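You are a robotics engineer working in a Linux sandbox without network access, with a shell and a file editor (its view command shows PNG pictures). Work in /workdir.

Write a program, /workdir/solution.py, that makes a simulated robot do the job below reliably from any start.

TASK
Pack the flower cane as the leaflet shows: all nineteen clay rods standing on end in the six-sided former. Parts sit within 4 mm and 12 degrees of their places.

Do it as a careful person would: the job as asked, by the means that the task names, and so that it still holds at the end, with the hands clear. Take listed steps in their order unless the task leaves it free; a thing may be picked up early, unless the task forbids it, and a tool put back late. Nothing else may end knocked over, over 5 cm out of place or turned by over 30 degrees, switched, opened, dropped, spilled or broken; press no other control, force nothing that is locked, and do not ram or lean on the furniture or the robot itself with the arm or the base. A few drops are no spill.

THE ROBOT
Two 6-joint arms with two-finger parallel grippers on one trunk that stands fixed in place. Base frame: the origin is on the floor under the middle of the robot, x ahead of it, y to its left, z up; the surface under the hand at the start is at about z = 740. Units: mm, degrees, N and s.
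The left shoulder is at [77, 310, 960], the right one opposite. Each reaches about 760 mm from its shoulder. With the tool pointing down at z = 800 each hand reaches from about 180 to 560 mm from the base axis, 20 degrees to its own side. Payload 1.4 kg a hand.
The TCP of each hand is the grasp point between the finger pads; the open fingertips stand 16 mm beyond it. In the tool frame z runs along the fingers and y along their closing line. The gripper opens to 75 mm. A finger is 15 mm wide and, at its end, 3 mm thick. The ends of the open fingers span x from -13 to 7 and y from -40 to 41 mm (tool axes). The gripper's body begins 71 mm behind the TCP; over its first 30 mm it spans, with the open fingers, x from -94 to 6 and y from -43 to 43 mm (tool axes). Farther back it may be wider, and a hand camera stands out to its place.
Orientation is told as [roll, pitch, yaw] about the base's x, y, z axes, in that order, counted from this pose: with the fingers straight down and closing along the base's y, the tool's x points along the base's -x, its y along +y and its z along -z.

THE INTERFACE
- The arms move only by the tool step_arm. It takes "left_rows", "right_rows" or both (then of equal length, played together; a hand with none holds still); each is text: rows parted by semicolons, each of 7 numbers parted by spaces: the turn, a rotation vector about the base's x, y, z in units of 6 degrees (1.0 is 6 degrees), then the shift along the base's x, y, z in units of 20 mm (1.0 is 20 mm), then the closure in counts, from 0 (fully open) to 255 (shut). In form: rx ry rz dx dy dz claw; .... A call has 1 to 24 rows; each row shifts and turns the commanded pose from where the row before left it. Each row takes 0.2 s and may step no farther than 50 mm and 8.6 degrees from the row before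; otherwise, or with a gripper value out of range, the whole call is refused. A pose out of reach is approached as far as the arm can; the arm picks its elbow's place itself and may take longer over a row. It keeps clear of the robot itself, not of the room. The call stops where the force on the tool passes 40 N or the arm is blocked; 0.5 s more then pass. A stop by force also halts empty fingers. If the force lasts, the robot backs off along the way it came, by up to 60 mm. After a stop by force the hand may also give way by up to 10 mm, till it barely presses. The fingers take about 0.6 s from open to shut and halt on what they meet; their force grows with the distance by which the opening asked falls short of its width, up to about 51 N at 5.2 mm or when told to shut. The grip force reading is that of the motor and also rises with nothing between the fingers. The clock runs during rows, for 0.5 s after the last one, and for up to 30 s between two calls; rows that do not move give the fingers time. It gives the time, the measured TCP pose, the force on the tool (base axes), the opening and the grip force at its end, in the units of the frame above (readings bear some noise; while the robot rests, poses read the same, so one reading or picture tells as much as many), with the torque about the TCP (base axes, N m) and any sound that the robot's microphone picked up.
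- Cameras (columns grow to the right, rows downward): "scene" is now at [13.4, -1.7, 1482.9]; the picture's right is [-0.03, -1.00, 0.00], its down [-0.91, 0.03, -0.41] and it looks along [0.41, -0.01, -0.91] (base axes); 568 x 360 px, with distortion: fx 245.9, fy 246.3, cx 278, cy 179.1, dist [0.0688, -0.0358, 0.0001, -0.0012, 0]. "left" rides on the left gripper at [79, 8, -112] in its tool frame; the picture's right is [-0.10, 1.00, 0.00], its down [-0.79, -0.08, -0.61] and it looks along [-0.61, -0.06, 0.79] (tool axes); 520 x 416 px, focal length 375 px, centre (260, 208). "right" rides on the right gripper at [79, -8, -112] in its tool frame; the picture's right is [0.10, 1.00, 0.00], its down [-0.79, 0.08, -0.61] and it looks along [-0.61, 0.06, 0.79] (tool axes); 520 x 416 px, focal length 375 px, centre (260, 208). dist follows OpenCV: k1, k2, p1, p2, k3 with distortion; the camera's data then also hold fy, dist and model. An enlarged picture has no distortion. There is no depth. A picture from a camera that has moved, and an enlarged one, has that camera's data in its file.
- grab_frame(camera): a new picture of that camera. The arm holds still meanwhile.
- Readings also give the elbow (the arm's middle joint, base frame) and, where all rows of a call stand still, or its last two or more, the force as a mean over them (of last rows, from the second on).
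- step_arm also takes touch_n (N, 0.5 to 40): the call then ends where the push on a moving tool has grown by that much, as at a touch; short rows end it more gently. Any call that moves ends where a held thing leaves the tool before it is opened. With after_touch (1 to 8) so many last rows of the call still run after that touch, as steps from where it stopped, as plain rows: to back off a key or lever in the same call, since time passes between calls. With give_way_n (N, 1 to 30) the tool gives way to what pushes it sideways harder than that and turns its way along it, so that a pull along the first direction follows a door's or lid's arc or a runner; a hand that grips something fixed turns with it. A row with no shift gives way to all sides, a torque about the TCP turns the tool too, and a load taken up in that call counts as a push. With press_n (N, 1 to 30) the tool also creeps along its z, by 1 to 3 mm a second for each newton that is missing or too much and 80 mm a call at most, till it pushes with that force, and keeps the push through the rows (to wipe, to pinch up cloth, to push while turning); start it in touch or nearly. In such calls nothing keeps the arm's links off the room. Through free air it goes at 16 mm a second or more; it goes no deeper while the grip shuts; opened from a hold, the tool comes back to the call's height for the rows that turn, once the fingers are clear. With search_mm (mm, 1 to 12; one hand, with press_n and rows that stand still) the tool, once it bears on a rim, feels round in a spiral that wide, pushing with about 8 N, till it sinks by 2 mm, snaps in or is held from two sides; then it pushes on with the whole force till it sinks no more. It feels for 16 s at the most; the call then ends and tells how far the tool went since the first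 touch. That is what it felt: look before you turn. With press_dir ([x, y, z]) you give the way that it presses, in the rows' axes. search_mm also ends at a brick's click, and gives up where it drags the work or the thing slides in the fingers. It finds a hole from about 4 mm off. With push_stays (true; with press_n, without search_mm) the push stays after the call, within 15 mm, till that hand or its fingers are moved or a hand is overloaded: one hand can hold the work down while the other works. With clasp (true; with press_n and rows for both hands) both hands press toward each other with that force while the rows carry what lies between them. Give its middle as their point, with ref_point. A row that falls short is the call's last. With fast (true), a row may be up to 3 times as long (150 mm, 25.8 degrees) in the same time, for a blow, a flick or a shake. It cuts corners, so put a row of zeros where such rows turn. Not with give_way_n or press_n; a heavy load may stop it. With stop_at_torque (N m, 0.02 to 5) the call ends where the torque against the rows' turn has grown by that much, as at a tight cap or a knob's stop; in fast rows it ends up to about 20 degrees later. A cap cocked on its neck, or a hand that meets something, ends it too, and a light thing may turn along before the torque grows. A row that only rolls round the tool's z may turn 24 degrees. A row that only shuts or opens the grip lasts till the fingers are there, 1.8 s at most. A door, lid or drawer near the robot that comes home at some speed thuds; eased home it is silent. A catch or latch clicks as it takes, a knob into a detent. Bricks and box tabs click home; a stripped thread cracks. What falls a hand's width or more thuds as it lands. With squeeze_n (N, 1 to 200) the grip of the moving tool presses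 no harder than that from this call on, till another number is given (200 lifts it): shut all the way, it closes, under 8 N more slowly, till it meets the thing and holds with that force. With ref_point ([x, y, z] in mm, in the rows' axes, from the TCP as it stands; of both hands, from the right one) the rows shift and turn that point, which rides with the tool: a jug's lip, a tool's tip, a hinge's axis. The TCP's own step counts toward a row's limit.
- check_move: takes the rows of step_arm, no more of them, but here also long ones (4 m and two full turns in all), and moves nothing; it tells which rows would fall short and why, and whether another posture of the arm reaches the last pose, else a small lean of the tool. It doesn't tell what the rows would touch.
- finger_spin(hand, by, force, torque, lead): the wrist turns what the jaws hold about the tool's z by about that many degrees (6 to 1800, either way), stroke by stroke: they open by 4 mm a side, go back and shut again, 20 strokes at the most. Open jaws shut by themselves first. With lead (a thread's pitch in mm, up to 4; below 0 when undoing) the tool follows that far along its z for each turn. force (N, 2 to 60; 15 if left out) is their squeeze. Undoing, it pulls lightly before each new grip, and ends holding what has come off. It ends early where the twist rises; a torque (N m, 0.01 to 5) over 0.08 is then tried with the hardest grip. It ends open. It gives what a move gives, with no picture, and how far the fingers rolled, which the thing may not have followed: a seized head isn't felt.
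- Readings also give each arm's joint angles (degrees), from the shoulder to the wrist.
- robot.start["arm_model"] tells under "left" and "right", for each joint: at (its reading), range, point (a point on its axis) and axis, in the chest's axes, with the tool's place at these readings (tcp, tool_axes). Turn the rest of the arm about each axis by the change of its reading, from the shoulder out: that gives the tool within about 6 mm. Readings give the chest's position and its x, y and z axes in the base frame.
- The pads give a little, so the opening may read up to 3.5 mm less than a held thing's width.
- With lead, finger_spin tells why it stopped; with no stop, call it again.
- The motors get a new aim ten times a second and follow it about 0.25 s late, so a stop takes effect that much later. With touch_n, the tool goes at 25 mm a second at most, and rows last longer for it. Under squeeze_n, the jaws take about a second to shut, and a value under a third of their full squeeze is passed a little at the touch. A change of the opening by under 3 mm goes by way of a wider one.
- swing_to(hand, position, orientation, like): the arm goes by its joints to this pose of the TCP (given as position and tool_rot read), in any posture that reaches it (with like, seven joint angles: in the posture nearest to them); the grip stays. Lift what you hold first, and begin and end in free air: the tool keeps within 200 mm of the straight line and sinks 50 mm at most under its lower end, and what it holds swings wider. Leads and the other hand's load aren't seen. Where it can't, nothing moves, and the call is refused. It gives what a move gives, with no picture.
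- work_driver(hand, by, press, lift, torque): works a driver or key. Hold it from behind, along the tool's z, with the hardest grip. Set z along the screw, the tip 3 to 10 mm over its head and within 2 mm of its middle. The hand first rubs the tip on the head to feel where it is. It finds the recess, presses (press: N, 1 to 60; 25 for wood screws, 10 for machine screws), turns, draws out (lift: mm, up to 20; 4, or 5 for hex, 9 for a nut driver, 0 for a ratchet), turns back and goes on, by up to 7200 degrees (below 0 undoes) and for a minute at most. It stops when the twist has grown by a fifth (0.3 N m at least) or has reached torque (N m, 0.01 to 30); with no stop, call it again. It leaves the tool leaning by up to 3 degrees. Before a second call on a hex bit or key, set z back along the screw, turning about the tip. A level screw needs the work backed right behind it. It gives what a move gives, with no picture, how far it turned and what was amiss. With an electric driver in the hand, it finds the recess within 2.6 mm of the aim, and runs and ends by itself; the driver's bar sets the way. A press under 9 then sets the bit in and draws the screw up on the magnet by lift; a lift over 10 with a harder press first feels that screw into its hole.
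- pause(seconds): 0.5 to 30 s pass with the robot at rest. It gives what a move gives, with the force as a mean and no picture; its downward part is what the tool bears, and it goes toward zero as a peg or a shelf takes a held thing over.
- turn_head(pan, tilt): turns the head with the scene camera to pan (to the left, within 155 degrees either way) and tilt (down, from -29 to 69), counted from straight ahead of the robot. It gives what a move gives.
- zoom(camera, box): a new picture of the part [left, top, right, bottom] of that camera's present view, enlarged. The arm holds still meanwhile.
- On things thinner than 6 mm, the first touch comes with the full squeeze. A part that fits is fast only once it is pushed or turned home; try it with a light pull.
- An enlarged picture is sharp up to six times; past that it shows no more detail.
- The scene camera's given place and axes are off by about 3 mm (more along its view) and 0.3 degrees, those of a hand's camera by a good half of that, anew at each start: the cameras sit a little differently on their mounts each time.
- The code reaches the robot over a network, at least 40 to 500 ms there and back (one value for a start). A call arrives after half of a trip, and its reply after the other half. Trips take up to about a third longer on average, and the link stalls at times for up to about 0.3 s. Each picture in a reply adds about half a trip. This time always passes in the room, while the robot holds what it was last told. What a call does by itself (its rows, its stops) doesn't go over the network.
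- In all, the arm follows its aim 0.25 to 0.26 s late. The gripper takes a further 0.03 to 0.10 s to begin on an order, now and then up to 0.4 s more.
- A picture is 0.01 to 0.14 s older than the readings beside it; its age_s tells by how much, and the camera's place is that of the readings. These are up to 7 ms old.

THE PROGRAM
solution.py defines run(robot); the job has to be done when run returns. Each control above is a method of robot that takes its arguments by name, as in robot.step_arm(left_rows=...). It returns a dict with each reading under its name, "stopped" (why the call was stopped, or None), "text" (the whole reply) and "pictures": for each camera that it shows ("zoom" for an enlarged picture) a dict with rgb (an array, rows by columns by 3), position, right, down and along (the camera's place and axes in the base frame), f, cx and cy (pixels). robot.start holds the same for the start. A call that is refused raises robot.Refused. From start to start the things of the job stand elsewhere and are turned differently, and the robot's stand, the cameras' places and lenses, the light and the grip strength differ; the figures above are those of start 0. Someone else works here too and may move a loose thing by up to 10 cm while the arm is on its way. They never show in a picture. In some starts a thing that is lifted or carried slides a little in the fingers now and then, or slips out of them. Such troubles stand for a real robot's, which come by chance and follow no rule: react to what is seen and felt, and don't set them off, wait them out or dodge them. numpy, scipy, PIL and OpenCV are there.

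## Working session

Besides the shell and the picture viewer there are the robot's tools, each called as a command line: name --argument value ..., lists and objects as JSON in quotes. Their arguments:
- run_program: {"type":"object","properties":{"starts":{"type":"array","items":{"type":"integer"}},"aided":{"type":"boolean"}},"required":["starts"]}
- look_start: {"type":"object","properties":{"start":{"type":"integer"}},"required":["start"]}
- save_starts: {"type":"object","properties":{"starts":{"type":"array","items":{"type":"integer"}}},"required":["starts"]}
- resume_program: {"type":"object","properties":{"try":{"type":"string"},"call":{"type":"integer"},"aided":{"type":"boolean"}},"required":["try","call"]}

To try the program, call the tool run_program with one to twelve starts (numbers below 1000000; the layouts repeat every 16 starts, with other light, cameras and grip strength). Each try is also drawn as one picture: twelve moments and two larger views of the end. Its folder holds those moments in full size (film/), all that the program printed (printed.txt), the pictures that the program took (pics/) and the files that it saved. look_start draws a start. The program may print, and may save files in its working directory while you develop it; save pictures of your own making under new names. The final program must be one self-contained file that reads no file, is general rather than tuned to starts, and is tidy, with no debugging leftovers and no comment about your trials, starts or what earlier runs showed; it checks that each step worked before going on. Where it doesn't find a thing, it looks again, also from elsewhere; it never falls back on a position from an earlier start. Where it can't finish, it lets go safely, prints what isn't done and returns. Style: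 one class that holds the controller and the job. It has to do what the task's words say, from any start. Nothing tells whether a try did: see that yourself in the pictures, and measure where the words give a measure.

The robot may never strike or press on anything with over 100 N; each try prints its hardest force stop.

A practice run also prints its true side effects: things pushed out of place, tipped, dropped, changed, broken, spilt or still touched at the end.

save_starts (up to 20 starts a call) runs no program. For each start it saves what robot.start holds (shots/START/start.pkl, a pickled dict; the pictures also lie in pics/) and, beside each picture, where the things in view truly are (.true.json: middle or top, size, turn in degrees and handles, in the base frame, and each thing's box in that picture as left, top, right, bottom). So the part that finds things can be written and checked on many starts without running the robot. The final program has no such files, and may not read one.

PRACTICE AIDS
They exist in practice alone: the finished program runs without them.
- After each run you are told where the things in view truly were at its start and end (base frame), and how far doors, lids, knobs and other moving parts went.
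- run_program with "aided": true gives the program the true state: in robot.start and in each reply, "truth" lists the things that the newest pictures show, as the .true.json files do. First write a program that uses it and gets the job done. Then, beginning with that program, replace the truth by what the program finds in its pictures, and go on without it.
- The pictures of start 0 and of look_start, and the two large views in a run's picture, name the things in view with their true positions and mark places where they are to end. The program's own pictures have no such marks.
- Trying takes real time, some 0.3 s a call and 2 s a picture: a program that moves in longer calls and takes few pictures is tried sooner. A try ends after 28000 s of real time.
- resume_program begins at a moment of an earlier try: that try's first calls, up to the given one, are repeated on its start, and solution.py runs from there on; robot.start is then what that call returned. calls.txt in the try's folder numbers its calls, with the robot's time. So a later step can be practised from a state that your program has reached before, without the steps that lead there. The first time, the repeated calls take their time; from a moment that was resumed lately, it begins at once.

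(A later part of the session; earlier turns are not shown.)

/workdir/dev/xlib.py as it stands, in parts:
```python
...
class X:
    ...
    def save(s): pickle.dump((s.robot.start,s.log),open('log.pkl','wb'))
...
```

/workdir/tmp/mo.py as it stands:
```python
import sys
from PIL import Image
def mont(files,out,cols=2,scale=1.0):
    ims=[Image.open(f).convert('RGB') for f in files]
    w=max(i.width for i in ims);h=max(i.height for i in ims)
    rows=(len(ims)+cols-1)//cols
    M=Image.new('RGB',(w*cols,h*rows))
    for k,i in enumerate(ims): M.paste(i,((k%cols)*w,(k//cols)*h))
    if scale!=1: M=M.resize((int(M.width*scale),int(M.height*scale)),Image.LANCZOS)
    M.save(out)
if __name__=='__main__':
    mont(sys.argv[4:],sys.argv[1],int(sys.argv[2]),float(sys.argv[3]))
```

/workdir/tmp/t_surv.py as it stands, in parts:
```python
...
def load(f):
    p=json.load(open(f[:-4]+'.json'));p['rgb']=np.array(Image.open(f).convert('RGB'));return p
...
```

run_program --starts '[1025,1030,1004,240,242,243,244,248,249,250,253,255]'

```text
start 1025: the program ran to its end; ended at 1542 s after 720 calls; force stops 0; side effects: none; picture: runs/030_start1025/film.png
truly, at the start (base frame, mm): petal rod middle [480.0, 104.0, 763.0], turned -91.0 degrees; petal rod middle [472.0, 161.0, 763.0], turned -94.0 degrees; petal rod middle [465.0, 217.0, 763.0], turned -93.0 degrees; petal rod middle [587.0, 123.0, 763.0], turned -170.0 degrees; petal rod middle [547.0, 171.0, 763.0], turned -90.0 degrees; petal rod middle [539.0, 227.0, 763.0], turned -86.0 degrees; leaf rod middle [457.0, 276.0, 763.0], turned -94.0 degrees; leaf rod middle [531.0, 285.0, 763.0], turned -85.0 degrees; leaf rod middle [449.0, 334.0, 763.0], turned -94.0 degrees; leaf rod middle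 [399.0, -361.0, 763.0], turned -73.0 degrees; leaf rod middle [473.0, -352.0, 763.0], turned -85.0 degrees; leaf rod middle [382.0, -468.0, 746.0], turned -172.0 degrees; filler rod middle [361.0, -193.0, 763.0], turned -19.0 degrees; filler rod middle [385.0, -246.0, 763.0], turned -78.0 degrees; filler rod middle [413.0, -305.0, 763.0], turned -86.0 degrees; filler rod middle [485.0, -181.0, 763.0], turned -122.0 degrees
truly, at the end (base frame, mm): petal rod middle [483.0, -40.0, 765.0], turned 30.0 degrees; petal rod middle [482.0, -61.0, 765.0], turned -30.0 degrees; petal rod middle [465.0, -71.0, 765.0], turned -89.0 degrees; petal rod middle [465.0, -29.0, 765.0], turned 90.0 degrees; petal rod middle [447.0, -60.0, 765.0], turned -150.0 degrees; petal rod middle [446.0, -40.0, 765.0], turned 150.0 degrees; leaf rod middle [484.0, -83.0, 765.0], turned -60.0 degrees; leaf rod middle [427.0, -50.0, 765.0], turned -179.0 degrees; leaf rod middle [446.0, -17.0, 765.0], turned 120.0 degrees; leaf rod middle [484.0, -17.0, 765.0], turned 59.0 degrees; leaf rod middle [503.0, -51.0, 765.0], turned 2.0 degrees; leaf rod middle [446.0, -83.0, 765.0], turned -120.0 degrees; filler rod middle [498.0, -32.0, 765.0], turned 30.0 degrees; filler rod middle [497.0, -69.0, 765.0], turned -30.0 degrees; filler rod middle [433.0, -30.0, 765.0], turned 150.0 degrees; filler rod middle [465.0, -12.0, 765.0], turned 90.0 degrees
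All nineteen rods stand in their places.

start 1030: the program ran to its end; ended at 1631 s after 734 calls; force stops 0; side effects: none; picture: runs/030_start1030/film.png
truly, at the start (base frame, mm): petal rod middle [414.0, 17.0, 763.0], turned -84.0 degrees; petal rod middle [400.0, 72.0, 763.0], turned -87.0 degrees; petal rod middle [385.0, 127.0, 763.0], turned -86.0 degrees; petal rod middle [487.0, 36.0, 763.0], turned -66.0 degrees; petal rod middle [472.0, 91.0, 763.0], turned -83.0 degrees; petal rod middle [458.0, 146.0, 763.0], turned -78.0 degrees; leaf rod middle [370.0, 184.0, 763.0], turned -87.0 degrees; leaf rod middle [443.0, 203.0, 763.0], turned -78.0 degrees; leaf rod middle [356.0, 241.0, 763.0], turned -87.0 degrees; leaf rod middle [463.0, -481.0, 763.0], turned -71.0 degrees; leaf rod middle [537.0, -469.0, 763.0], turned -82.0 degrees; leaf rod middle [472.0, -539.0, 763.0], turned -94.0 degrees; filler rod middle [435.0, -310.0, 763.0], turned -92.0 degrees; filler rod middle [444.0, -366.0, 763.0], turned -75.0 degrees; filler rod middle [453.0, -423.0, 763.0], turned -88.0 degrees; filler rod middle [514.0, -297.0, 763.0], turned -84.0 degrees
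truly, at the end (base frame, mm): petal rod middle [483.0, -140.0, 765.0], turned 31.0 degrees; petal rod middle [465.0, -129.0, 765.0], turned 90.0 degrees; petal rod middle [446.0, -140.0, 765.0], turned 150.0 degrees; petal rod middle [447.0, -160.0, 765.0], turned -150.0 degrees; petal rod middle [464.0, -171.0, 765.0], turned -92.0 degrees; petal rod middle [483.0, -161.0, 765.0], turned -30.0 degrees; leaf rod middle [446.0, -182.0, 765.0], turned -120.0 degrees; leaf rod middle [427.0, -150.0, 765.0], turned 180.0 degrees; leaf rod middle [447.0, -117.0, 765.0], turned 120.0 degrees; leaf rod middle [483.0, -117.0, 765.0], turned 60.0 degrees; leaf rod middle [503.0, -150.0, 765.0], turned 1.0 degrees; leaf rod middle [484.0, -183.0, 765.0], turned -60.0 degrees; filler rod middle [465.0, -112.0, 765.0], turned 90.0 degrees; filler rod middle [498.0, -131.0, 765.0], turned 31.0 degrees; filler rod middle [466.0, -188.0, 765.0], turned -90.0 degrees; filler rod middle [498.0, -169.0, 765.0], turned -30.0 degrees
Setback: the right arm stopped: stopped in row 12 (right hand): the held thing left the tool; the commanded pose is now the measured one.
All nineteen rods stand in their places.

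start 1004: the program ran to its end; ended at 1577 s after 724 calls; force stops 1, the hardest at 40 N; side effects: none; picture: runs/030_start1004/film.png
truly, at the start (base frame, mm): petal rod middle [258.0, 41.0, 763.0], turned -123.0 degrees; petal rod middle [282.0, 92.0, 763.0], turned -126.0 degrees; petal rod middle [306.0, 144.0, 763.0], turned -125.0 degrees; petal rod middle [326.0, 9.0, 763.0], turned -106.0 degrees; petal rod middle [350.0, 61.0, 763.0], turned -123.0 degrees; petal rod middle [374.0, 112.0, 763.0], turned -118.0 degrees; leaf rod middle [331.0, 197.0, 763.0], turned -126.0 degrees; leaf rod middle [399.0, 166.0, 763.0], turned -117.0 degrees; leaf rod middle [356.0, 251.0, 763.0], turned -127.0 degrees; leaf rod middle [431.0, -411.0, 763.0], turned -93.0 degrees; leaf rod middle [504.0, -428.0, 763.0], turned -105.0 degrees; leaf rod middle [361.0, -432.0, 746.0], turned 58.0 degrees; filler rod middle [470.0, -242.0, 763.0], turned -115.0 degrees; filler rod middle [457.0, -298.0, 763.0], turned -98.0 degrees; filler rod middle [444.0, -353.0, 763.0], turned -111.0 degrees; filler rod middle [548.0, -261.0, 763.0], turned -107.0 degrees
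truly, at the end (base frame, mm): petal rod middle [483.0, -111.0, 765.0], turned -30.0 degrees; petal rod middle [466.0, -79.0, 765.0], turned 90.0 degrees; petal rod middle [449.0, -110.0, 765.0], turned -156.0 degrees; petal rod middle [484.0, -90.0, 765.0], turned 30.0 degrees; petal rod middle [447.0, -89.0, 765.0], turned 150.0 degrees; petal rod middle [466.0, -120.0, 765.0], turned -90.0 degrees; leaf rod middle [446.0, -67.0, 765.0], turned 120.0 degrees; leaf rod middle [484.0, -133.0, 765.0], turned -59.0 degrees; leaf rod middle [446.0, -132.0, 765.0], turned -121.0 degrees; leaf rod middle [484.0, -67.0, 765.0], turned 60.0 degrees; leaf rod middle [503.0, -100.0, 765.0], turned 0.0 degrees; leaf rod middle [428.0, -99.0, 765.0], turned 180.0 degrees; filler rod middle [465.0, -62.0, 765.0], turned 90.0 degrees; filler rod middle [497.0, -120.0, 765.0], turned -30.0 degrees; filler rod middle [498.0, -81.0, 765.0], turned 30.0 degrees; filler rod middle [433.0, -118.0, 765.0], turned -150.0 degrees
Setback: the right arm stopped: stopped in row 8 (right hand): the force on the tool passed its limit at 40 N (the readings are from after the stop); the commanded pose is now the measured one.
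All nineteen rods stand in their places.

start 240: the program ran to its end; ended at 1894 s after 828 calls; force stops 0; side effects: none; picture: runs/030_start240/film.png
truly, at the start (base frame, mm): petal rod middle [451.0, 44.0, 763.0], turned -76.0 degrees; petal rod middle [429.0, 97.0, 763.0], turned -79.0 degrees; petal rod middle [407.0, 149.0, 763.0], turned -78.0 degrees; petal rod middle [520.0, 73.0, 763.0], turned -58.0 degrees; petal rod middle [498.0, 126.0, 763.0], turned -75.0 degrees; petal rod middle [476.0, 178.0, 763.0], turned -70.0 degrees; leaf rod middle [384.0, 204.0, 763.0], turned -79.0 degrees; leaf rod middle [453.0, 233.0, 763.0], turned -70.0 degrees; leaf rod middle [361.0, 258.0, 763.0], turned -79.0 degrees; leaf rod middle [524.0, -411.0, 763.0], turned -72.0 degrees; leaf rod middle [598.0, -401.0, 763.0], turned -84.0 degrees; leaf rod middle [365.0, -475.0, 757.0], turned 169.0 degrees; filler rod middle [500.0, -239.0, 763.0], turned -94.0 degrees; filler rod middle [508.0, -296.0, 763.0], turned -77.0 degrees; filler rod middle [516.0, -352.0, 763.0], turned -90.0 degrees; filler rod middle [580.0, -228.0, 763.0], turned -86.0 degrees
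truly, at the end (base frame, mm): petal rod middle [533.0, -90.0, 765.0], turned 30.0 degrees; petal rod middle [533.0, -110.0, 765.0], turned -30.0 degrees; petal rod middle [515.0, -79.0, 765.0], turned 90.0 degrees; petal rod middle [515.0, -121.0, 765.0], turned -89.0 degrees; petal rod middle [498.0, -112.0, 765.0], turned -150.0 degrees; petal rod middle [497.0, -88.0, 765.0], turned 150.0 degrees; leaf rod middle [477.0, -100.0, 765.0], turned -179.0 degrees; leaf rod middle [496.0, -133.0, 765.0], turned -120.0 degrees; leaf rod middle [496.0, -67.0, 765.0], turned 120.0 degrees; leaf rod middle [534.0, -133.0, 765.0], turned -61.0 degrees; leaf rod middle [553.0, -99.0, 765.0], turned 0.0 degrees; leaf rod middle [534.0, -67.0, 765.0], turned 61.0 degrees; filler rod middle [548.0, -81.0, 765.0], turned 30.0 degrees; filler rod middle [515.0, -62.0, 765.0], turned 90.0 degrees; filler rod middle [549.0, -117.0, 765.0], turned -30.0 degrees; filler rod middle [514.0, -138.0, 765.0], turned -90.0 degrees
Setback: the right arm stopped: stopped in row 10 (right hand): the held thing left the tool; the commanded pose is now the measured one.
Setback: the petal rod isn't where it was.
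All nineteen rods stand in their places.

start 242: the program ran to its end; ended at 1421 s after 669 calls; force stops 0; side effects: none; picture: runs/030_start242/film.png
truly, at the start (base frame, mm): petal rod middle [361.0, 76.0, 763.0], turned -124.0 degrees; petal rod middle [386.0, 127.0, 763.0], turned -127.0 degrees; petal rod middle [410.0, 179.0, 763.0], turned -126.0 degrees; petal rod middle [429.0, 44.0, 763.0], turned -106.0 degrees; petal rod middle [453.0, 95.0, 763.0], turned -123.0 degrees; petal rod middle [478.0, 147.0, 763.0], turned -118.0 degrees; leaf rod middle [435.0, 232.0, 763.0], turned -127.0 degrees; leaf rod middle [503.0, 200.0, 763.0], turned -118.0 degrees; leaf rod middle [460.0, 285.0, 763.0], turned -127.0 degrees; leaf rod middle [333.0, -375.0, 763.0], turned -53.0 degrees; leaf rod middle [400.0, -341.0, 763.0], turned -64.0 degrees; leaf rod middle [360.0, -428.0, 763.0], turned -76.0 degrees; filler rod middle [242.0, -229.0, 763.0], turned -27.0 degrees; filler rod middle [280.0, -272.0, 763.0], turned -58.0 degrees; filler rod middle [306.0, -323.0, 763.0], turned -70.0 degrees; filler rod middle [325.0, -185.0, 763.0], turned -66.0 degrees
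truly, at the end (base frame, mm): petal rod middle [465.0, -79.0, 765.0], turned 90.0 degrees; petal rod middle [483.0, -89.0, 765.0], turned 30.0 degrees; petal rod middle [466.0, -121.0, 765.0], turned -91.0 degrees; petal rod middle [447.0, -88.0, 765.0], turned 150.0 degrees; petal rod middle [483.0, -110.0, 765.0], turned -30.0 degrees; petal rod middle [447.0, -111.0, 765.0], turned -150.0 degrees; leaf rod middle [446.0, -67.0, 765.0], turned 121.0 degrees; leaf rod middle [446.0, -133.0, 765.0], turned -119.0 degrees; leaf rod middle [427.0, -100.0, 765.0], turned 180.0 degrees; leaf rod middle [484.0, -133.0, 765.0], turned -58.0 degrees; leaf rod middle [503.0, -100.0, 765.0], turned 0.0 degrees; leaf rod middle [484.0, -67.0, 765.0], turned 60.0 degrees; filler rod middle [432.0, -119.0, 765.0], turned -150.0 degrees; filler rod middle [498.0, -81.0, 765.0], turned 30.0 degrees; filler rod middle [465.0, -138.0, 765.0], turned -90.0 degrees; filler rod middle [497.0, -119.0, 765.0], turned -30.0 degrees
Setback: the leaf rod isn't where it was.
All nineteen rods stand in their places.

start 243: the program ran to its end; ended at 1720 s after 776 calls; force stops 0; side effects: none; picture: runs/030_start243/film.png
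truly, at the start (base frame, mm): petal rod middle [523.0, 90.0, 763.0], turned -97.0 degrees; petal rod middle [522.0, 147.0, 763.0], turned -100.0 degrees; petal rod middle [521.0, 204.0, 763.0], turned -99.0 degrees; petal rod middle [598.0, 91.0, 763.0], turned -79.0 degrees; petal rod middle [597.0, 148.0, 763.0], turned -97.0 degrees; petal rod middle [596.0, 205.0, 763.0], turned -92.0 degrees; leaf rod middle [519.0, 263.0, 763.0], turned -100.0 degrees; leaf rod middle [595.0, 264.0, 763.0], turned -91.0 degrees; leaf rod middle [518.0, 322.0, 763.0], turned -101.0 degrees; leaf rod middle [408.0, -376.0, 763.0], turned -72.0 degrees; leaf rod middle [482.0, -366.0, 763.0], turned -83.0 degrees; leaf rod middle [385.0, -450.0, 763.0], turned -172.0 degrees; filler rod middle [383.0, -205.0, 763.0], turned -94.0 degrees; filler rod middle [391.0, -261.0, 763.0], turned -77.0 degrees; filler rod middle [399.0, -318.0, 763.0], turned -89.0 degrees; filler rod middle [462.0, -194.0, 763.0], turned -85.0 degrees
truly, at the end (base frame, mm): petal rod middle [566.0, -29.0, 765.0], turned 90.0 degrees; petal rod middle [583.0, -39.0, 765.0], turned 30.0 degrees; petal rod middle [584.0, -59.0, 765.0], turned -31.0 degrees; petal rod middle [566.0, -71.0, 765.0], turned -91.0 degrees; petal rod middle [546.0, -60.0, 765.0], turned -148.0 degrees; petal rod middle [547.0, -39.0, 765.0], turned 150.0 degrees; leaf rod middle [584.0, -17.0, 765.0], turned 62.0 degrees; leaf rod middle [546.0, -17.0, 765.0], turned 119.0 degrees; leaf rod middle [584.0, -83.0, 765.0], turned -61.0 degrees; leaf rod middle [603.0, -50.0, 765.0], turned -1.0 degrees; leaf rod middle [546.0, -83.0, 765.0], turned -120.0 degrees; leaf rod middle [527.0, -50.0, 765.0], turned -178.0 degrees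; filler rod middle [532.0, -69.0, 765.0], turned -150.0 degrees; filler rod middle [532.0, -31.0, 765.0], turned 150.0 degrees; filler rod middle [564.0, -88.0, 765.0], turned -91.0 degrees; filler rod middle [565.0, -12.0, 765.0], turned 90.0 degrees
Setback: the centre rod isn't where it was.
All nineteen rods stand in their places.

start 244: the program ran to its end; ended at 1355 s after 649 calls; force stops 0; side effects: none; picture: runs/030_start244/film.png
truly, at the start (base frame, mm): petal rod middle [419.0, 140.0, 763.0], turned -71.0 degrees; petal rod middle [393.0, 191.0, 763.0], turned -74.0 degrees; petal rod middle [367.0, 241.0, 763.0], turned -73.0 degrees; petal rod middle [486.0, 175.0, 763.0], turned -53.0 degrees; petal rod middle [459.0, 225.0, 763.0], turned -70.0 degrees; petal rod middle [433.0, 276.0, 763.0], turned -66.0 degrees; leaf rod middle [339.0, 294.0, 763.0], turned -74.0 degrees; leaf rod middle [406.0, 328.0, 763.0], turned -65.0 degrees; leaf rod middle [312.0, 346.0, 763.0], turned -74.0 degrees; leaf rod middle [370.0, -311.0, 763.0], turned -81.0 degrees; leaf rod middle [445.0, -313.0, 763.0], turned -93.0 degrees; leaf rod middle [354.0, -383.0, 763.0], turned 41.0 degrees; filler rod middle [374.0, -138.0, 763.0], turned -103.0 degrees; filler rod middle [344.0, -195.0, 763.0], turned 58.0 degrees; filler rod middle [371.0, -252.0, 763.0], turned -98.0 degrees; filler rod middle [454.0, -140.0, 763.0], turned -94.0 degrees
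truly, at the end (base frame, mm): petal rod middle [534.0, -10.0, 765.0], turned -30.0 degrees; petal rod middle [496.0, 10.0, 765.0], turned 150.0 degrees; petal rod middle [533.0, 11.0, 765.0], turned 29.0 degrees; petal rod middle [515.0, 21.0, 765.0], turned 88.0 degrees; petal rod middle [497.0, -11.0, 765.0], turned -150.0 degrees; petal rod middle [516.0, -21.0, 765.0], turned -90.0 degrees; leaf rod middle [496.0, 33.0, 765.0], turned 119.0 degrees; leaf rod middle [477.0, 0.0, 765.0], turned -180.0 degrees; leaf rod middle [553.0, 0.0, 765.0], turned 0.0 degrees; leaf rod middle [496.0, -33.0, 765.0], turned -121.0 degrees; leaf rod middle [534.0, -33.0, 765.0], turned -60.0 degrees; leaf rod middle [534.0, 33.0, 765.0], turned 60.0 degrees; filler rod middle [482.0, -19.0, 765.0], turned -150.0 degrees; filler rod middle [548.0, 19.0, 765.0], turned 30.0 degrees; filler rod middle [515.0, -38.0, 765.0], turned -90.0 degrees; filler rod middle [513.0, 38.0, 765.0], turned 90.0 degrees
All nineteen rods stand in their places.

start 248: the program ran to its end; ended at 1803 s after 770 calls; force stops 0; side effects: none; picture: runs/030_start248/film.png
truly, at the start (base frame, mm): petal rod middle [356.0, 241.0, 763.0], turned -126.0 degrees; petal rod middle [382.0, 292.0, 763.0], turned -129.0 degrees; petal rod middle [408.0, 342.0, 763.0], turned -128.0 degrees; petal rod middle [423.0, 206.0, 763.0], turned -108.0 degrees; petal rod middle [449.0, 257.0, 763.0], turned -125.0 degrees; petal rod middle [475.0, 308.0, 763.0], turned -121.0 degrees; leaf rod middle [436.0, 394.0, 763.0], turned -129.0 degrees; leaf rod middle [502.0, 360.0, 763.0], turned -120.0 degrees; leaf rod middle [463.0, 447.0, 763.0], turned -129.0 degrees; leaf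 rod middle [452.0, -244.0, 763.0], turned -103.0 degrees; leaf rod middle [522.0, -273.0, 763.0], turned -114.0 degrees; leaf rod middle [370.0, -284.0, 746.0], turned 55.0 degrees; filler rod middle [518.0, -84.0, 763.0], turned -124.0 degrees; filler rod middle [481.0, -125.0, 763.0], turned 69.0 degrees; filler rod middle [475.0, -190.0, 763.0], turned -120.0 degrees; filler rod middle [592.0, -115.0, 763.0], turned -116.0 degrees
truly, at the end (base frame, mm): petal rod middle [534.0, 60.0, 765.0], turned 30.0 degrees; petal rod middle [497.0, 61.0, 765.0], turned 150.0 degrees; petal rod middle [516.0, 70.0, 765.0], turned 89.0 degrees; petal rod middle [515.0, 29.0, 765.0], turned -91.0 degrees; petal rod middle [533.0, 39.0, 765.0], turned -30.0 degrees; petal rod middle [497.0, 39.0, 765.0], turned -150.0 degrees; leaf rod middle [496.0, 82.0, 765.0], turned 119.0 degrees; leaf rod middle [477.0, 50.0, 765.0], turned -180.0 degrees; leaf rod middle [533.0, 83.0, 765.0], turned 60.0 degrees; leaf rod middle [553.0, 50.0, 765.0], turned 1.0 degrees; leaf rod middle [534.0, 17.0, 765.0], turned -59.0 degrees; leaf rod middle [496.0, 17.0, 765.0], turned -121.0 degrees; filler rod middle [482.0, 32.0, 765.0], turned -150.0 degrees; filler rod middle [549.0, 68.0, 765.0], turned 30.0 degrees; filler rod middle [482.0, 69.0, 765.0], turned 150.0 degrees; filler rod middle [514.0, 88.0, 765.0], turned 90.0 degrees
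All nineteen rods stand in their places.

start 249: the program ran to its end; ended at 1644 s after 686 calls; force stops 0; side effects: none; picture: runs/030_start249/film.png
truly, at the start (base frame, mm): petal rod middle [494.0, -27.0, 763.0], turned -102.0 degrees; petal rod middle [497.0, 30.0, 763.0], turned -105.0 degrees; petal rod middle [500.0, 87.0, 763.0], turned -104.0 degrees; petal rod middle [569.0, -32.0, 763.0], turned -84.0 degrees; petal rod middle [572.0, 25.0, 763.0], turned -101.0 degrees; petal rod middle [575.0, 82.0, 763.0], turned -96.0 degrees; leaf rod middle [504.0, 145.0, 763.0], turned -104.0 degrees; leaf rod middle [579.0, 141.0, 763.0], turned -96.0 degrees; leaf rod middle [507.0, 204.0, 763.0], turned -105.0 degrees; leaf rod middle [485.0, -471.0, 763.0], turned -74.0 degrees; leaf rod middle [559.0, -463.0, 763.0], turned -85.0 degrees; leaf rod middle [378.0, -456.0, 757.0], turned 125.0 degrees; filler rod middle [466.0, -299.0, 763.0], turned -95.0 degrees; filler rod middle [472.0, -356.0, 763.0], turned -78.0 degrees; filler rod middle [478.0, -412.0, 763.0], turned -91.0 degrees; filler rod middle [551.0, -347.0, 763.0], turned -84.0 degrees
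truly, at the end (base frame, mm): petal rod middle [483.0, -161.0, 765.0], turned -28.0 degrees; petal rod middle [446.0, -160.0, 765.0], turned -150.0 degrees; petal rod middle [483.0, -139.0, 765.0], turned 31.0 degrees; petal rod middle [466.0, -171.0, 765.0], turned -90.0 degrees; petal rod middle [447.0, -138.0, 765.0], turned 150.0 degrees; petal rod middle [465.0, -129.0, 765.0], turned 90.0 degrees; leaf rod middle [446.0, -183.0, 765.0], turned -120.0 degrees; leaf rod middle [427.0, -150.0, 765.0], turned 179.0 degrees; leaf rod middle [446.0, -117.0, 765.0], turned 120.0 degrees; leaf rod middle [484.0, -183.0, 765.0], turned -61.0 degrees; leaf rod middle [503.0, -149.0, 765.0], turned 0.0 degrees; leaf rod middle [485.0, -117.0, 765.0], turned 61.0 degrees; filler rod middle [498.0, -170.0, 765.0], turned -30.0 degrees; filler rod middle [498.0, -131.0, 765.0], turned 30.0 degrees; filler rod middle [465.0, -112.0, 765.0], turned 90.0 degrees; filler rod middle [432.0, -131.0, 765.0], turned 150.0 degrees
Setback: the leaf rod isn't where it was.
All nineteen rods stand in their places.

start 250: the program ran to its end; ended at 2036 s after 795 calls; force stops 0; side effects: none; picture: runs/030_start250/film.png
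truly, at the start (base frame, mm): petal rod middle [433.0, 103.0, 763.0], turned -94.0 degrees; petal rod middle [429.0, 159.0, 763.0], turned -97.0 degrees; petal rod middle [424.0, 216.0, 763.0], turned -96.0 degrees; petal rod middle [508.0, 108.0, 763.0], turned -76.0 degrees; petal rod middle [504.0, 165.0, 763.0], turned -93.0 degrees; petal rod middle [499.0, 222.0, 763.0], turned -89.0 degrees; leaf rod middle [420.0, 275.0, 763.0], turned -97.0 degrees; leaf rod middle [495.0, 281.0, 763.0], turned -88.0 degrees; leaf rod middle [415.0, 334.0, 763.0], turned -97.0 degrees; leaf rod middle [502.0, -366.0, 763.0], turned -84.0 degrees; leaf rod middle [577.0, -372.0, 763.0], turned -95.0 degrees; leaf rod middle [498.0, -425.0, 763.0], turned -107.0 degrees; filler rod middle [514.0, -194.0, 763.0], turned -106.0 degrees; filler rod middle [510.0, -251.0, 763.0], turned -89.0 degrees; filler rod middle [522.0, -306.0, 763.0], turned 71.0 degrees; filler rod middle [594.0, -199.0, 763.0], turned -97.0 degrees
truly, at the end (base frame, mm): petal rod middle [466.0, -29.0, 765.0], turned 90.0 degrees; petal rod middle [483.0, -40.0, 765.0], turned 31.0 degrees; petal rod middle [446.0, -40.0, 765.0], turned 150.0 degrees; petal rod middle [484.0, -60.0, 765.0], turned -30.0 degrees; petal rod middle [446.0, -60.0, 765.0], turned -150.0 degrees; petal rod middle [466.0, -71.0, 765.0], turned -89.0 degrees; leaf rod middle [446.0, -17.0, 765.0], turned 120.0 degrees; leaf rod middle [445.0, -82.0, 765.0], turned -120.0 degrees; leaf rod middle [427.0, -50.0, 765.0], turned -180.0 degrees; leaf rod middle [484.0, -17.0, 765.0], turned 60.0 degrees; leaf rod middle [484.0, -83.0, 765.0], turned -60.0 degrees; leaf rod middle [503.0, -50.0, 765.0], turned -1.0 degrees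; filler rod middle [498.0, -70.0, 765.0], turned -30.0 degrees; filler rod middle [498.0, -31.0, 765.0], turned 30.0 degrees; filler rod middle [464.0, -12.0, 765.0], turned 90.0 degrees; filler rod middle [463.0, -88.0, 765.0], turned -90.0 degrees
Setback: the right arm stopped: stopped in row 11 (right hand): the held thing left the tool; the commanded pose is now the measured one.
Setback: the right arm stopped: stopped in row 9 (right hand): the held thing left the tool; the commanded pose is now the measured one.
Setback: the leaf rod isn't where it was.
All nineteen rods stand in their places.

start 253: the program ran to its end; ended at 1628 s after 684 calls; force stops 0; side effects: none; picture: runs/030_start253/film.png
truly, at the start (base frame, mm): petal rod middle [380.0, 70.0, 763.0], turned -112.0 degrees; petal rod middle [393.0, 126.0, 763.0], turned -115.0 degrees; petal rod middle [406.0, 181.0, 763.0], turned -114.0 degrees; petal rod middle [453.0, 53.0, 763.0], turned -94.0 degrees; petal rod middle [466.0, 109.0, 763.0], turned -111.0 degrees; petal rod middle [479.0, 164.0, 763.0], turned -106.0 degrees; leaf rod middle [420.0, 239.0, 763.0], turned -114.0 degrees; leaf rod middle [493.0, 221.0, 763.0], turned -106.0 degrees; leaf rod middle [433.0, 296.0, 763.0], turned -115.0 degrees; leaf rod middle [543.0, -411.0, 763.0], turned -70.0 degrees; leaf rod middle [617.0, -398.0, 763.0], turned -82.0 degrees; leaf rod middle [405.0, -385.0, 757.0], turned -97.0 degrees; filler rod middle [513.0, -240.0, 763.0], turned -92.0 degrees; filler rod middle [523.0, -296.0, 763.0], turned -75.0 degrees; filler rod middle [533.0, -353.0, 763.0], turned -87.0 degrees; filler rod middle [592.0, -226.0, 763.0], turned -83.0 degrees
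truly, at the end (base frame, mm): petal rod middle [534.0, -90.0, 765.0], turned 30.0 degrees; petal rod middle [516.0, -79.0, 765.0], turned 90.0 degrees; petal rod middle [497.0, -89.0, 765.0], turned 150.0 degrees; petal rod middle [533.0, -111.0, 765.0], turned -31.0 degrees; petal rod middle [515.0, -121.0, 765.0], turned -90.0 degrees; petal rod middle [496.0, -109.0, 765.0], turned -145.0 degrees; leaf rod middle [534.0, -67.0, 765.0], turned 62.0 degrees; leaf rod middle [477.0, -99.0, 765.0], turned -177.0 degrees; leaf rod middle [496.0, -67.0, 765.0], turned 120.0 degrees; leaf rod middle [534.0, -133.0, 765.0], turned -60.0 degrees; leaf rod middle [495.0, -132.0, 765.0], turned -118.0 degrees; leaf rod middle [553.0, -101.0, 765.0], turned 0.0 degrees; filler rod middle [549.0, -83.0, 765.0], turned 30.0 degrees; filler rod middle [516.0, -62.0, 765.0], turned 90.0 degrees; filler rod middle [547.0, -120.0, 765.0], turned -30.0 degrees; filler rod middle [483.0, -80.0, 765.0], turned 150.0 degrees
All nineteen rods stand in their places.

start 255: the program ran to its end; ended at 1665 s after 736 calls; force stops 0; side effects: none; picture: runs/030_start255/film.png
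truly, at the start (base frame, mm): petal rod middle [452.0, 110.0, 763.0], turned -75.0 degrees; petal rod middle [430.0, 163.0, 763.0], turned -78.0 degrees; petal rod middle [407.0, 215.0, 763.0], turned -77.0 degrees; petal rod middle [521.0, 140.0, 763.0], turned -57.0 degrees; petal rod middle [499.0, 192.0, 763.0], turned -74.0 degrees; petal rod middle [476.0, 245.0, 763.0], turned -70.0 degrees; leaf rod middle [384.0, 269.0, 763.0], turned -78.0 degrees; leaf rod middle [453.0, 299.0, 763.0], turned -69.0 degrees; leaf rod middle [360.0, 323.0, 763.0], turned -78.0 degrees; leaf rod middle [430.0, -355.0, 763.0], turned -80.0 degrees; leaf rod middle [505.0, -354.0, 763.0], turned -91.0 degrees; leaf rod middle [337.0, -471.0, 757.0], turned -81.0 degrees; filler rod middle [428.0, -182.0, 763.0], turned -101.0 degrees; filler rod middle [429.0, -239.0, 763.0], turned -84.0 degrees; filler rod middle [429.0, -295.0, 763.0], turned -97.0 degrees; filler rod middle [508.0, -181.0, 763.0], turned -93.0 degrees
truly, at the end (base frame, mm): petal rod middle [466.0, -29.0, 765.0], turned 89.0 degrees; petal rod middle [483.0, -38.0, 765.0], turned 29.0 degrees; petal rod middle [447.0, -38.0, 765.0], turned 150.0 degrees; petal rod middle [447.0, -61.0, 765.0], turned -151.0 degrees; petal rod middle [465.0, -71.0, 765.0], turned -91.0 degrees; petal rod middle [483.0, -60.0, 765.0], turned -31.0 degrees; leaf rod middle [427.0, -50.0, 765.0], turned -180.0 degrees; leaf rod middle [446.0, -83.0, 765.0], turned -119.0 degrees; leaf rod middle [446.0, -17.0, 765.0], turned 120.0 degrees; leaf rod middle [484.0, -83.0, 765.0], turned -61.0 degrees; leaf rod middle [503.0, -51.0, 765.0], turned 0.0 degrees; leaf rod middle [484.0, -17.0, 765.0], turned 60.0 degrees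; filler rod middle [466.0, -12.0, 765.0], turned 90.0 degrees; filler rod middle [499.0, -33.0, 765.0], turned 30.0 degrees; filler rod middle [432.0, -30.0, 765.0], turned 150.0 degrees; filler rod middle [431.0, -68.0, 765.0], turned -150.0 degrees
All nineteen rods stand in their places.
```

```bash
cd /workdir && F=""; for s in 1025 1030 1004 240 242 243 244 248 249 250 253 255; do F="$F $(ls runs/030_start$s/pics/*_zoom.png | sort -t/ -k4 -n | tail -1)"; done; echo $F; python tmp/mo.py tmp/a.png 4 0.75 $F; ls runs/030_start1004; grep -n -i -E "stop|force" runs/030_start1004/calls.txt | head; cat runs/030_start1004/printed.txt
```

```text
runs/030_start1025/pics/779_zoom.png runs/030_start1030/pics/793_zoom.png runs/030_start1004/pics/782_zoom.png runs/030_start240/pics/887_zoom.png runs/030_start242/pics/726_zoom.png runs/030_start243/pics/836_zoom.png runs/030_start244/pics/704_zoom.png runs/030_start248/pics/833_zoom.png runs/030_start249/pics/745_zoom.png runs/030_start250/pics/857_zoom.png runs/030_start253/pics/745_zoom.png runs/030_start255/pics/796_zoom.png
calls.txt
film
film.png
pics
printed.txt
solution.py
Setback: the right arm stopped: stopped in row 8 (right hand): the force on the tool passed its limit at 40 N (the readings are from after the stop); the commanded pose is now the measured one.
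All nineteen rods stand in their places.
```

View /workdir/tmp/a.png

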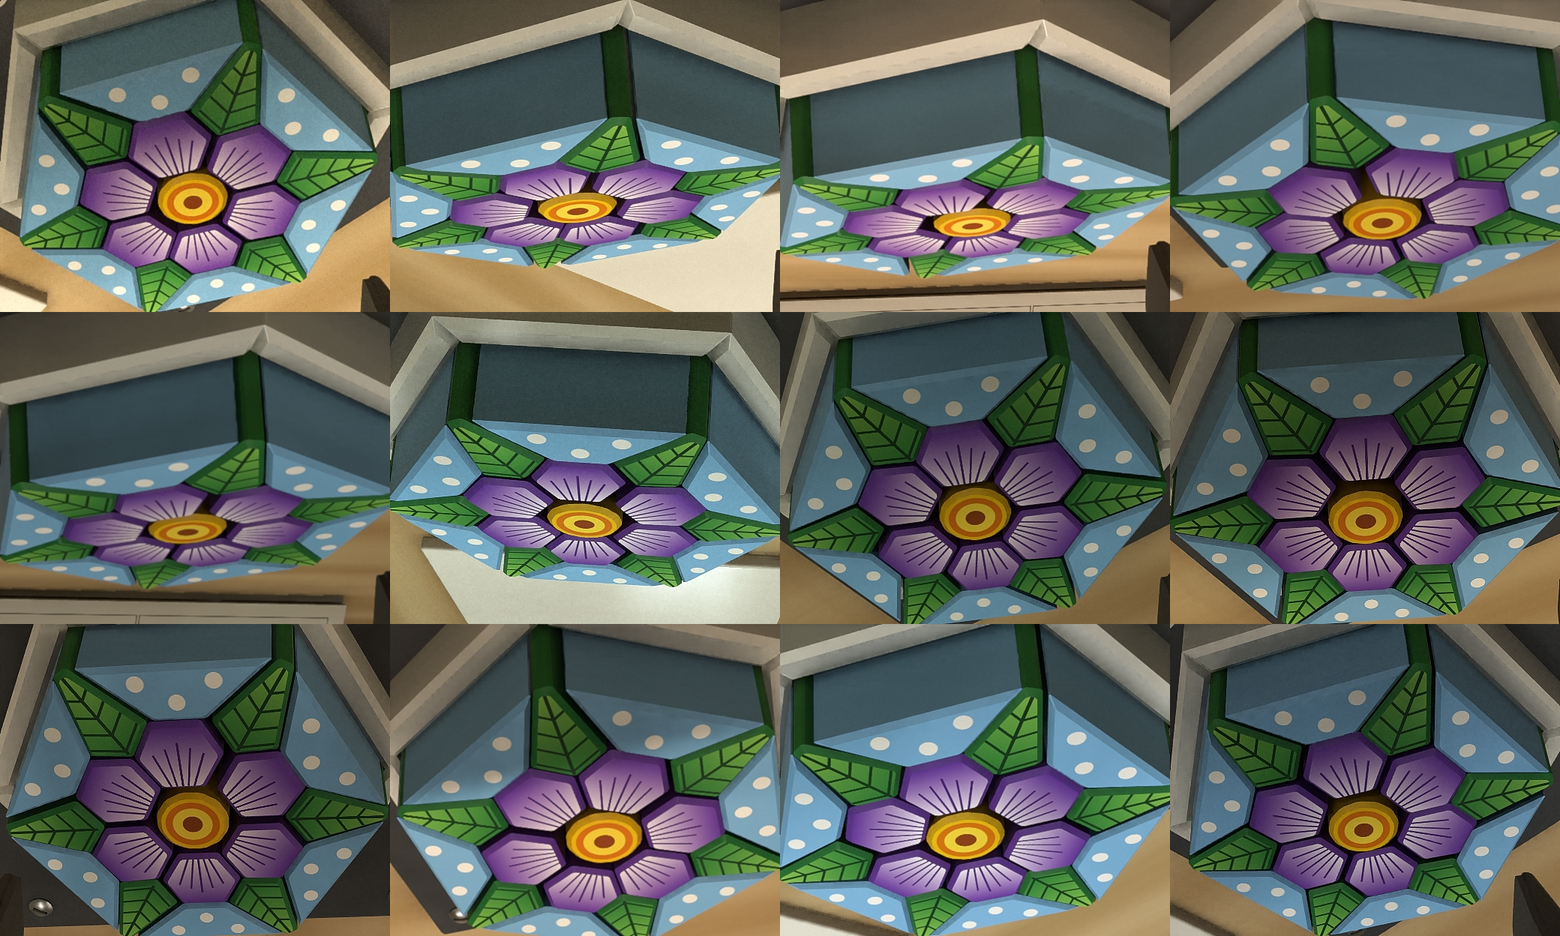

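```bash
cd /workdir; ls runs | tail -15; ls runs/030_start1004; cat runs/030_start1004/printed.txt | head -50; ls runs/030_start1004/film; ls runs/030_start1004/pics | grep -v json | wc -l; wc -l runs/030_start1004/calls.txt; head -30 runs/030_start1004/calls.txt | cut -c1-200
```

```text
027_start235
027_start236
027_start238
030_start1004
030_start1025
030_start1030
030_start240
030_start242
030_start243
030_start244
030_start248
030_start249
030_start250
030_start253
030_start255
calls.txt
film
film.png
pics
printed.txt
solution.py
Setback: the right arm stopped: stopped in row 8 (right hand): the force on the tool passed its limit at 40 N (the readings are from after the stop); the commanded pose is now the measured one.
All nineteen rods stand in their places.
00_0s.png
01_55s.png
02_99s.png
03_165s.png
04_263s.png
05_372s.png
06_579s.png
07_756s.png
08_935s.png
09_1110s.png
10_1299s.png
11_1577s.png
207
724 runs/030_start1004/calls.txt
1 0.8 s swing_to
2 1.7 s swing_to
3 7.1 s step_arm
4 8.0 s step_arm
5 11.6 s step_arm
6 12.8 s turn_head
7 13.0 s grab_frame
8 13.2 s zoom
9 13.4 s zoom
10 13.6 s zoom
11 13.8 s zoom
12 14.1 s zoom
13 14.3 s zoom
14 23.2 s step_arm
15 23.4 s grab_frame
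16 23.6 s grab_frame
17 27.9 s step_arm
18 28.1 s grab_frame
19 33.2 s step_arm
20 33.4 s grab_frame
21 39.6 s step_arm
22 40.8 s step_arm
23 41.0 s grab_frame
24 46.9 s step_arm
25 49.9 s step_arm
26 54.8 s step_arm
27 55.0 s grab_frame
28 55.2 s grab_frame
29 58.8 s step_arm
30 58.9 s grab_frame
```

```bash
cd /workdir; wc -l solution.py; python tmp/lint.py solution.py; ls -la solution.py; ls src; ls runs/030_start1004/pics | grep -v json | tr '\n' ' '
```

```text
2068 solution.py
unread fields []
unknown self attrs set()
2068 lines; >120: 0 max 120
[]
-rw-r--r-- 1 agent agent 107171 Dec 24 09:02 solution.py
a_geo.py
b_vis.py
c_kin.py
d_job.py
z_dev.py
000_left.png 000_right.png 000_scene.png 009_scene.png 010_zoom.png 011_zoom.png 012_zoom.png 013_zoom.png 014_zoom.png 015_zoom.png 018_left.png 019_left.png 021_left.png 024_left.png 028_left.png 034_right.png 035_right.png 037_right.png 040_right.png 044_right.png 047_right.png 056_zoom.png 061_right.png 064_right.png 068_right.png 070_right.png 075_zoom.png 079_right.png 088_zoom.png 091_right.png 094_right.png 096_right.png 100_right.png 103_right.png 108_zoom.png 112_right.png 120_zoom.png 122_right.png 132_right.png 140_zoom.png 145_right.png 147_right.png 149_right.png 153_right.png 155_right.png 159_zoom.png 162_right.png 169_zoom.png 173_right.png 175_right.png 177_right.png 181_right.png 184_right.png 188_zoom.png 191_right.png 198_zoom.png 202_right.png 211_right.png 218_zoom.png 223_right.png 225_right.png 227_right.png 230_right.png 232_right.png 237_zoom.png 240_right.png 250_zoom.png 253_right.png 255_right.png 257_right.png 258_zoom.png 262_right.png 266_zoom.png 269_right.png 278_zoom.png 282_right.png 284_right.png 286_right.png 290_right.png 294_zoom.png 298_right.png 302_right.png 311_zoom.png 313_right.png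 321_zoom.png 325_right.png 327_right.png 329_right.png 333_right.png 334_zoom.png 336_right.png 340_zoom.png 345_left.png 353_zoom.png 355_left.png 366_right.png 375_zoom.png 378_right.png 379_zoom.png 383_right.png 385_right.png 388_right.png 392_zoom.png 396_left.png 404_zoom.png 407_left.png 418_right.png 426_zoom.png 429_right.png 433_right.png 436_right.png 439_right.png 442_right.png 446_zoom.png 450_left.png 460_zoom.png 463_left.png 466_left.png 468_left.png 471_left.png 472_zoom.png 475_left.png 476_zoom.png 480_zoom.png 484_left.png 487_left.png 494_zoom.png 498_right.png 508_scene.png 509_zoom.png 510_zoom.png 511_zoom.png 512_zoom.png 513_zoom.png 514_zoom.png 517_zoom.png 520_right.png 528_zoom.png 531_right.png 539_right.png 546_zoom.png 549_right.png 551_right.png 553_right.png 556_right.png 560_zoom.png 564_right.png 571_zoom.png 575_right.png 577_right.png 579_right.png 582_right.png 586_zoom.png 588_right.png 596_zoom.png 600_right.png 603_right.png 605_right.png 608_right.png 611_right.png 612_zoom.png 616_zoom.png 619_right.png 627_zoom.png 631_right.png 635_right.png 637_right.png 640_right.png 644_zoom.png 647_right.png 658_zoom.png 662_right.png 664_right.png 666_right.png 669_right.png 673_zoom.png 676_right.png 678_right.png 686_zoom.png 688_right.png 700_zoom.png 703_right.png 704_zoom.png 706_right.png 708_right.png 711_right.png 715_zoom.png 717_right.png 725_zoom.png 728_right.png 729_zoom.png 732_right.png 734_right.png 737_right.png 741_zoom.png 746_left.png 754_zoom.png 757_left.png 761_left.png 763_left.png 765_left.png 769_left.png 771_left.png 773_left.png 776_left.png 780_zoom.png 782_zoom.png 
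```

```bash
cd /workdir; sed -n 440,480p runs/030_start1004/calls.txt; python - <<'E'
from PIL import Image, ImageDraw
import json
d='runs/030_start1004/pics/'
names=['484_left','487_left','494_zoom','498_right','508_scene','517_zoom','520_right','528_zoom','531_right']
W,H=520,416
im=Image.new('RGB',(W*3,H*3))
for i,n in enumerate(names):
    p=Image.open(d+n+'.png').convert('RGB'); p.thumbnail((W,H))
    ImageDraw.Draw(p).text((5,5),n,fill=(255,0,0))
    im.paste(p,((i%3)*W,(i//3)*H))
    j=json.load(open(d+n+'.json'))
    print(n,{k:j[k] for k in j if k in('position','along','time')})
im.save('tmp/a.png')
E
```

```text
440 951.9 s step_arm
441 955.4 s step_arm
442 955.5 s zoom
443 963.4 s step_arm
444 967.6 s step_arm
445 972.5 s step_arm
446 972.6 s grab_frame
447 975.3 s swing_to
448 978.6 s step_arm
449 982.4 s step_arm
450 984.7 s step_arm
451 985.6 s swing_to
452 988.9 s step_arm
453 993.7 s step_arm
454 994.9 s turn_head
455 995.1 s grab_frame
456 995.4 s zoom
457 995.6 s zoom
458 995.8 s zoom
459 996.0 s zoom
460 996.2 s zoom
461 996.4 s zoom
462 1003.7 s step_arm
463 1005.1 s step_arm
464 1005.3 s zoom
465 1013.9 s step_arm
466 1015.4 s step_arm
467 1015.5 s grab_frame
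468 1018.5 s swing_to
469 1021.8 s step_arm
470 1025.6 s step_arm
471 1028.9 s step_arm
472 1029.7 s step_arm
473 1032.2 s step_arm
474 1035.5 s step_arm
475 1035.6 s zoom
476 1043.0 s step_arm
477 1044.8 s step_arm
478 1045.0 s grab_frame
479 1049.3 s step_arm
480 1052.2 s step_arm
484_left {'position': [334.5, -63.1, 865.8], 'along': [0.7941, -0.5364, -0.2858]}
487_left {'position': [333.3, -63.5, 860.0], 'along': [0.7966, -0.5365, -0.2784]}
494_zoom {'position': [334.0, -64.0, 873.8], 'along': [0.7949, -0.5398, -0.277]}
498_right {'position': [244.5, -345.5, 818.9], 'along': [0.8132, -0.5515, -0.1855]}
508_scene {'position': [25.7, 7.4, 1495.6], 'along': [0.5704, 0.0595, -0.8192]}
517_zoom {'position': [460.0, -248.1, 959.2], 'along': [-0.0237, 0.7663, -0.642]}
520_right {'position': [242.6, -346.6, 815.6], 'along': [0.8108, -0.5559, -0.1831]}
528_zoom {'position': [243.5, -352.4, 823.7], 'along': [0.8442, -0.5069, -0.1744]}
531_right {'position': [286.9, -278.6, 955.3], 'along': [-0.1071, -0.0085, -0.9942]}
```

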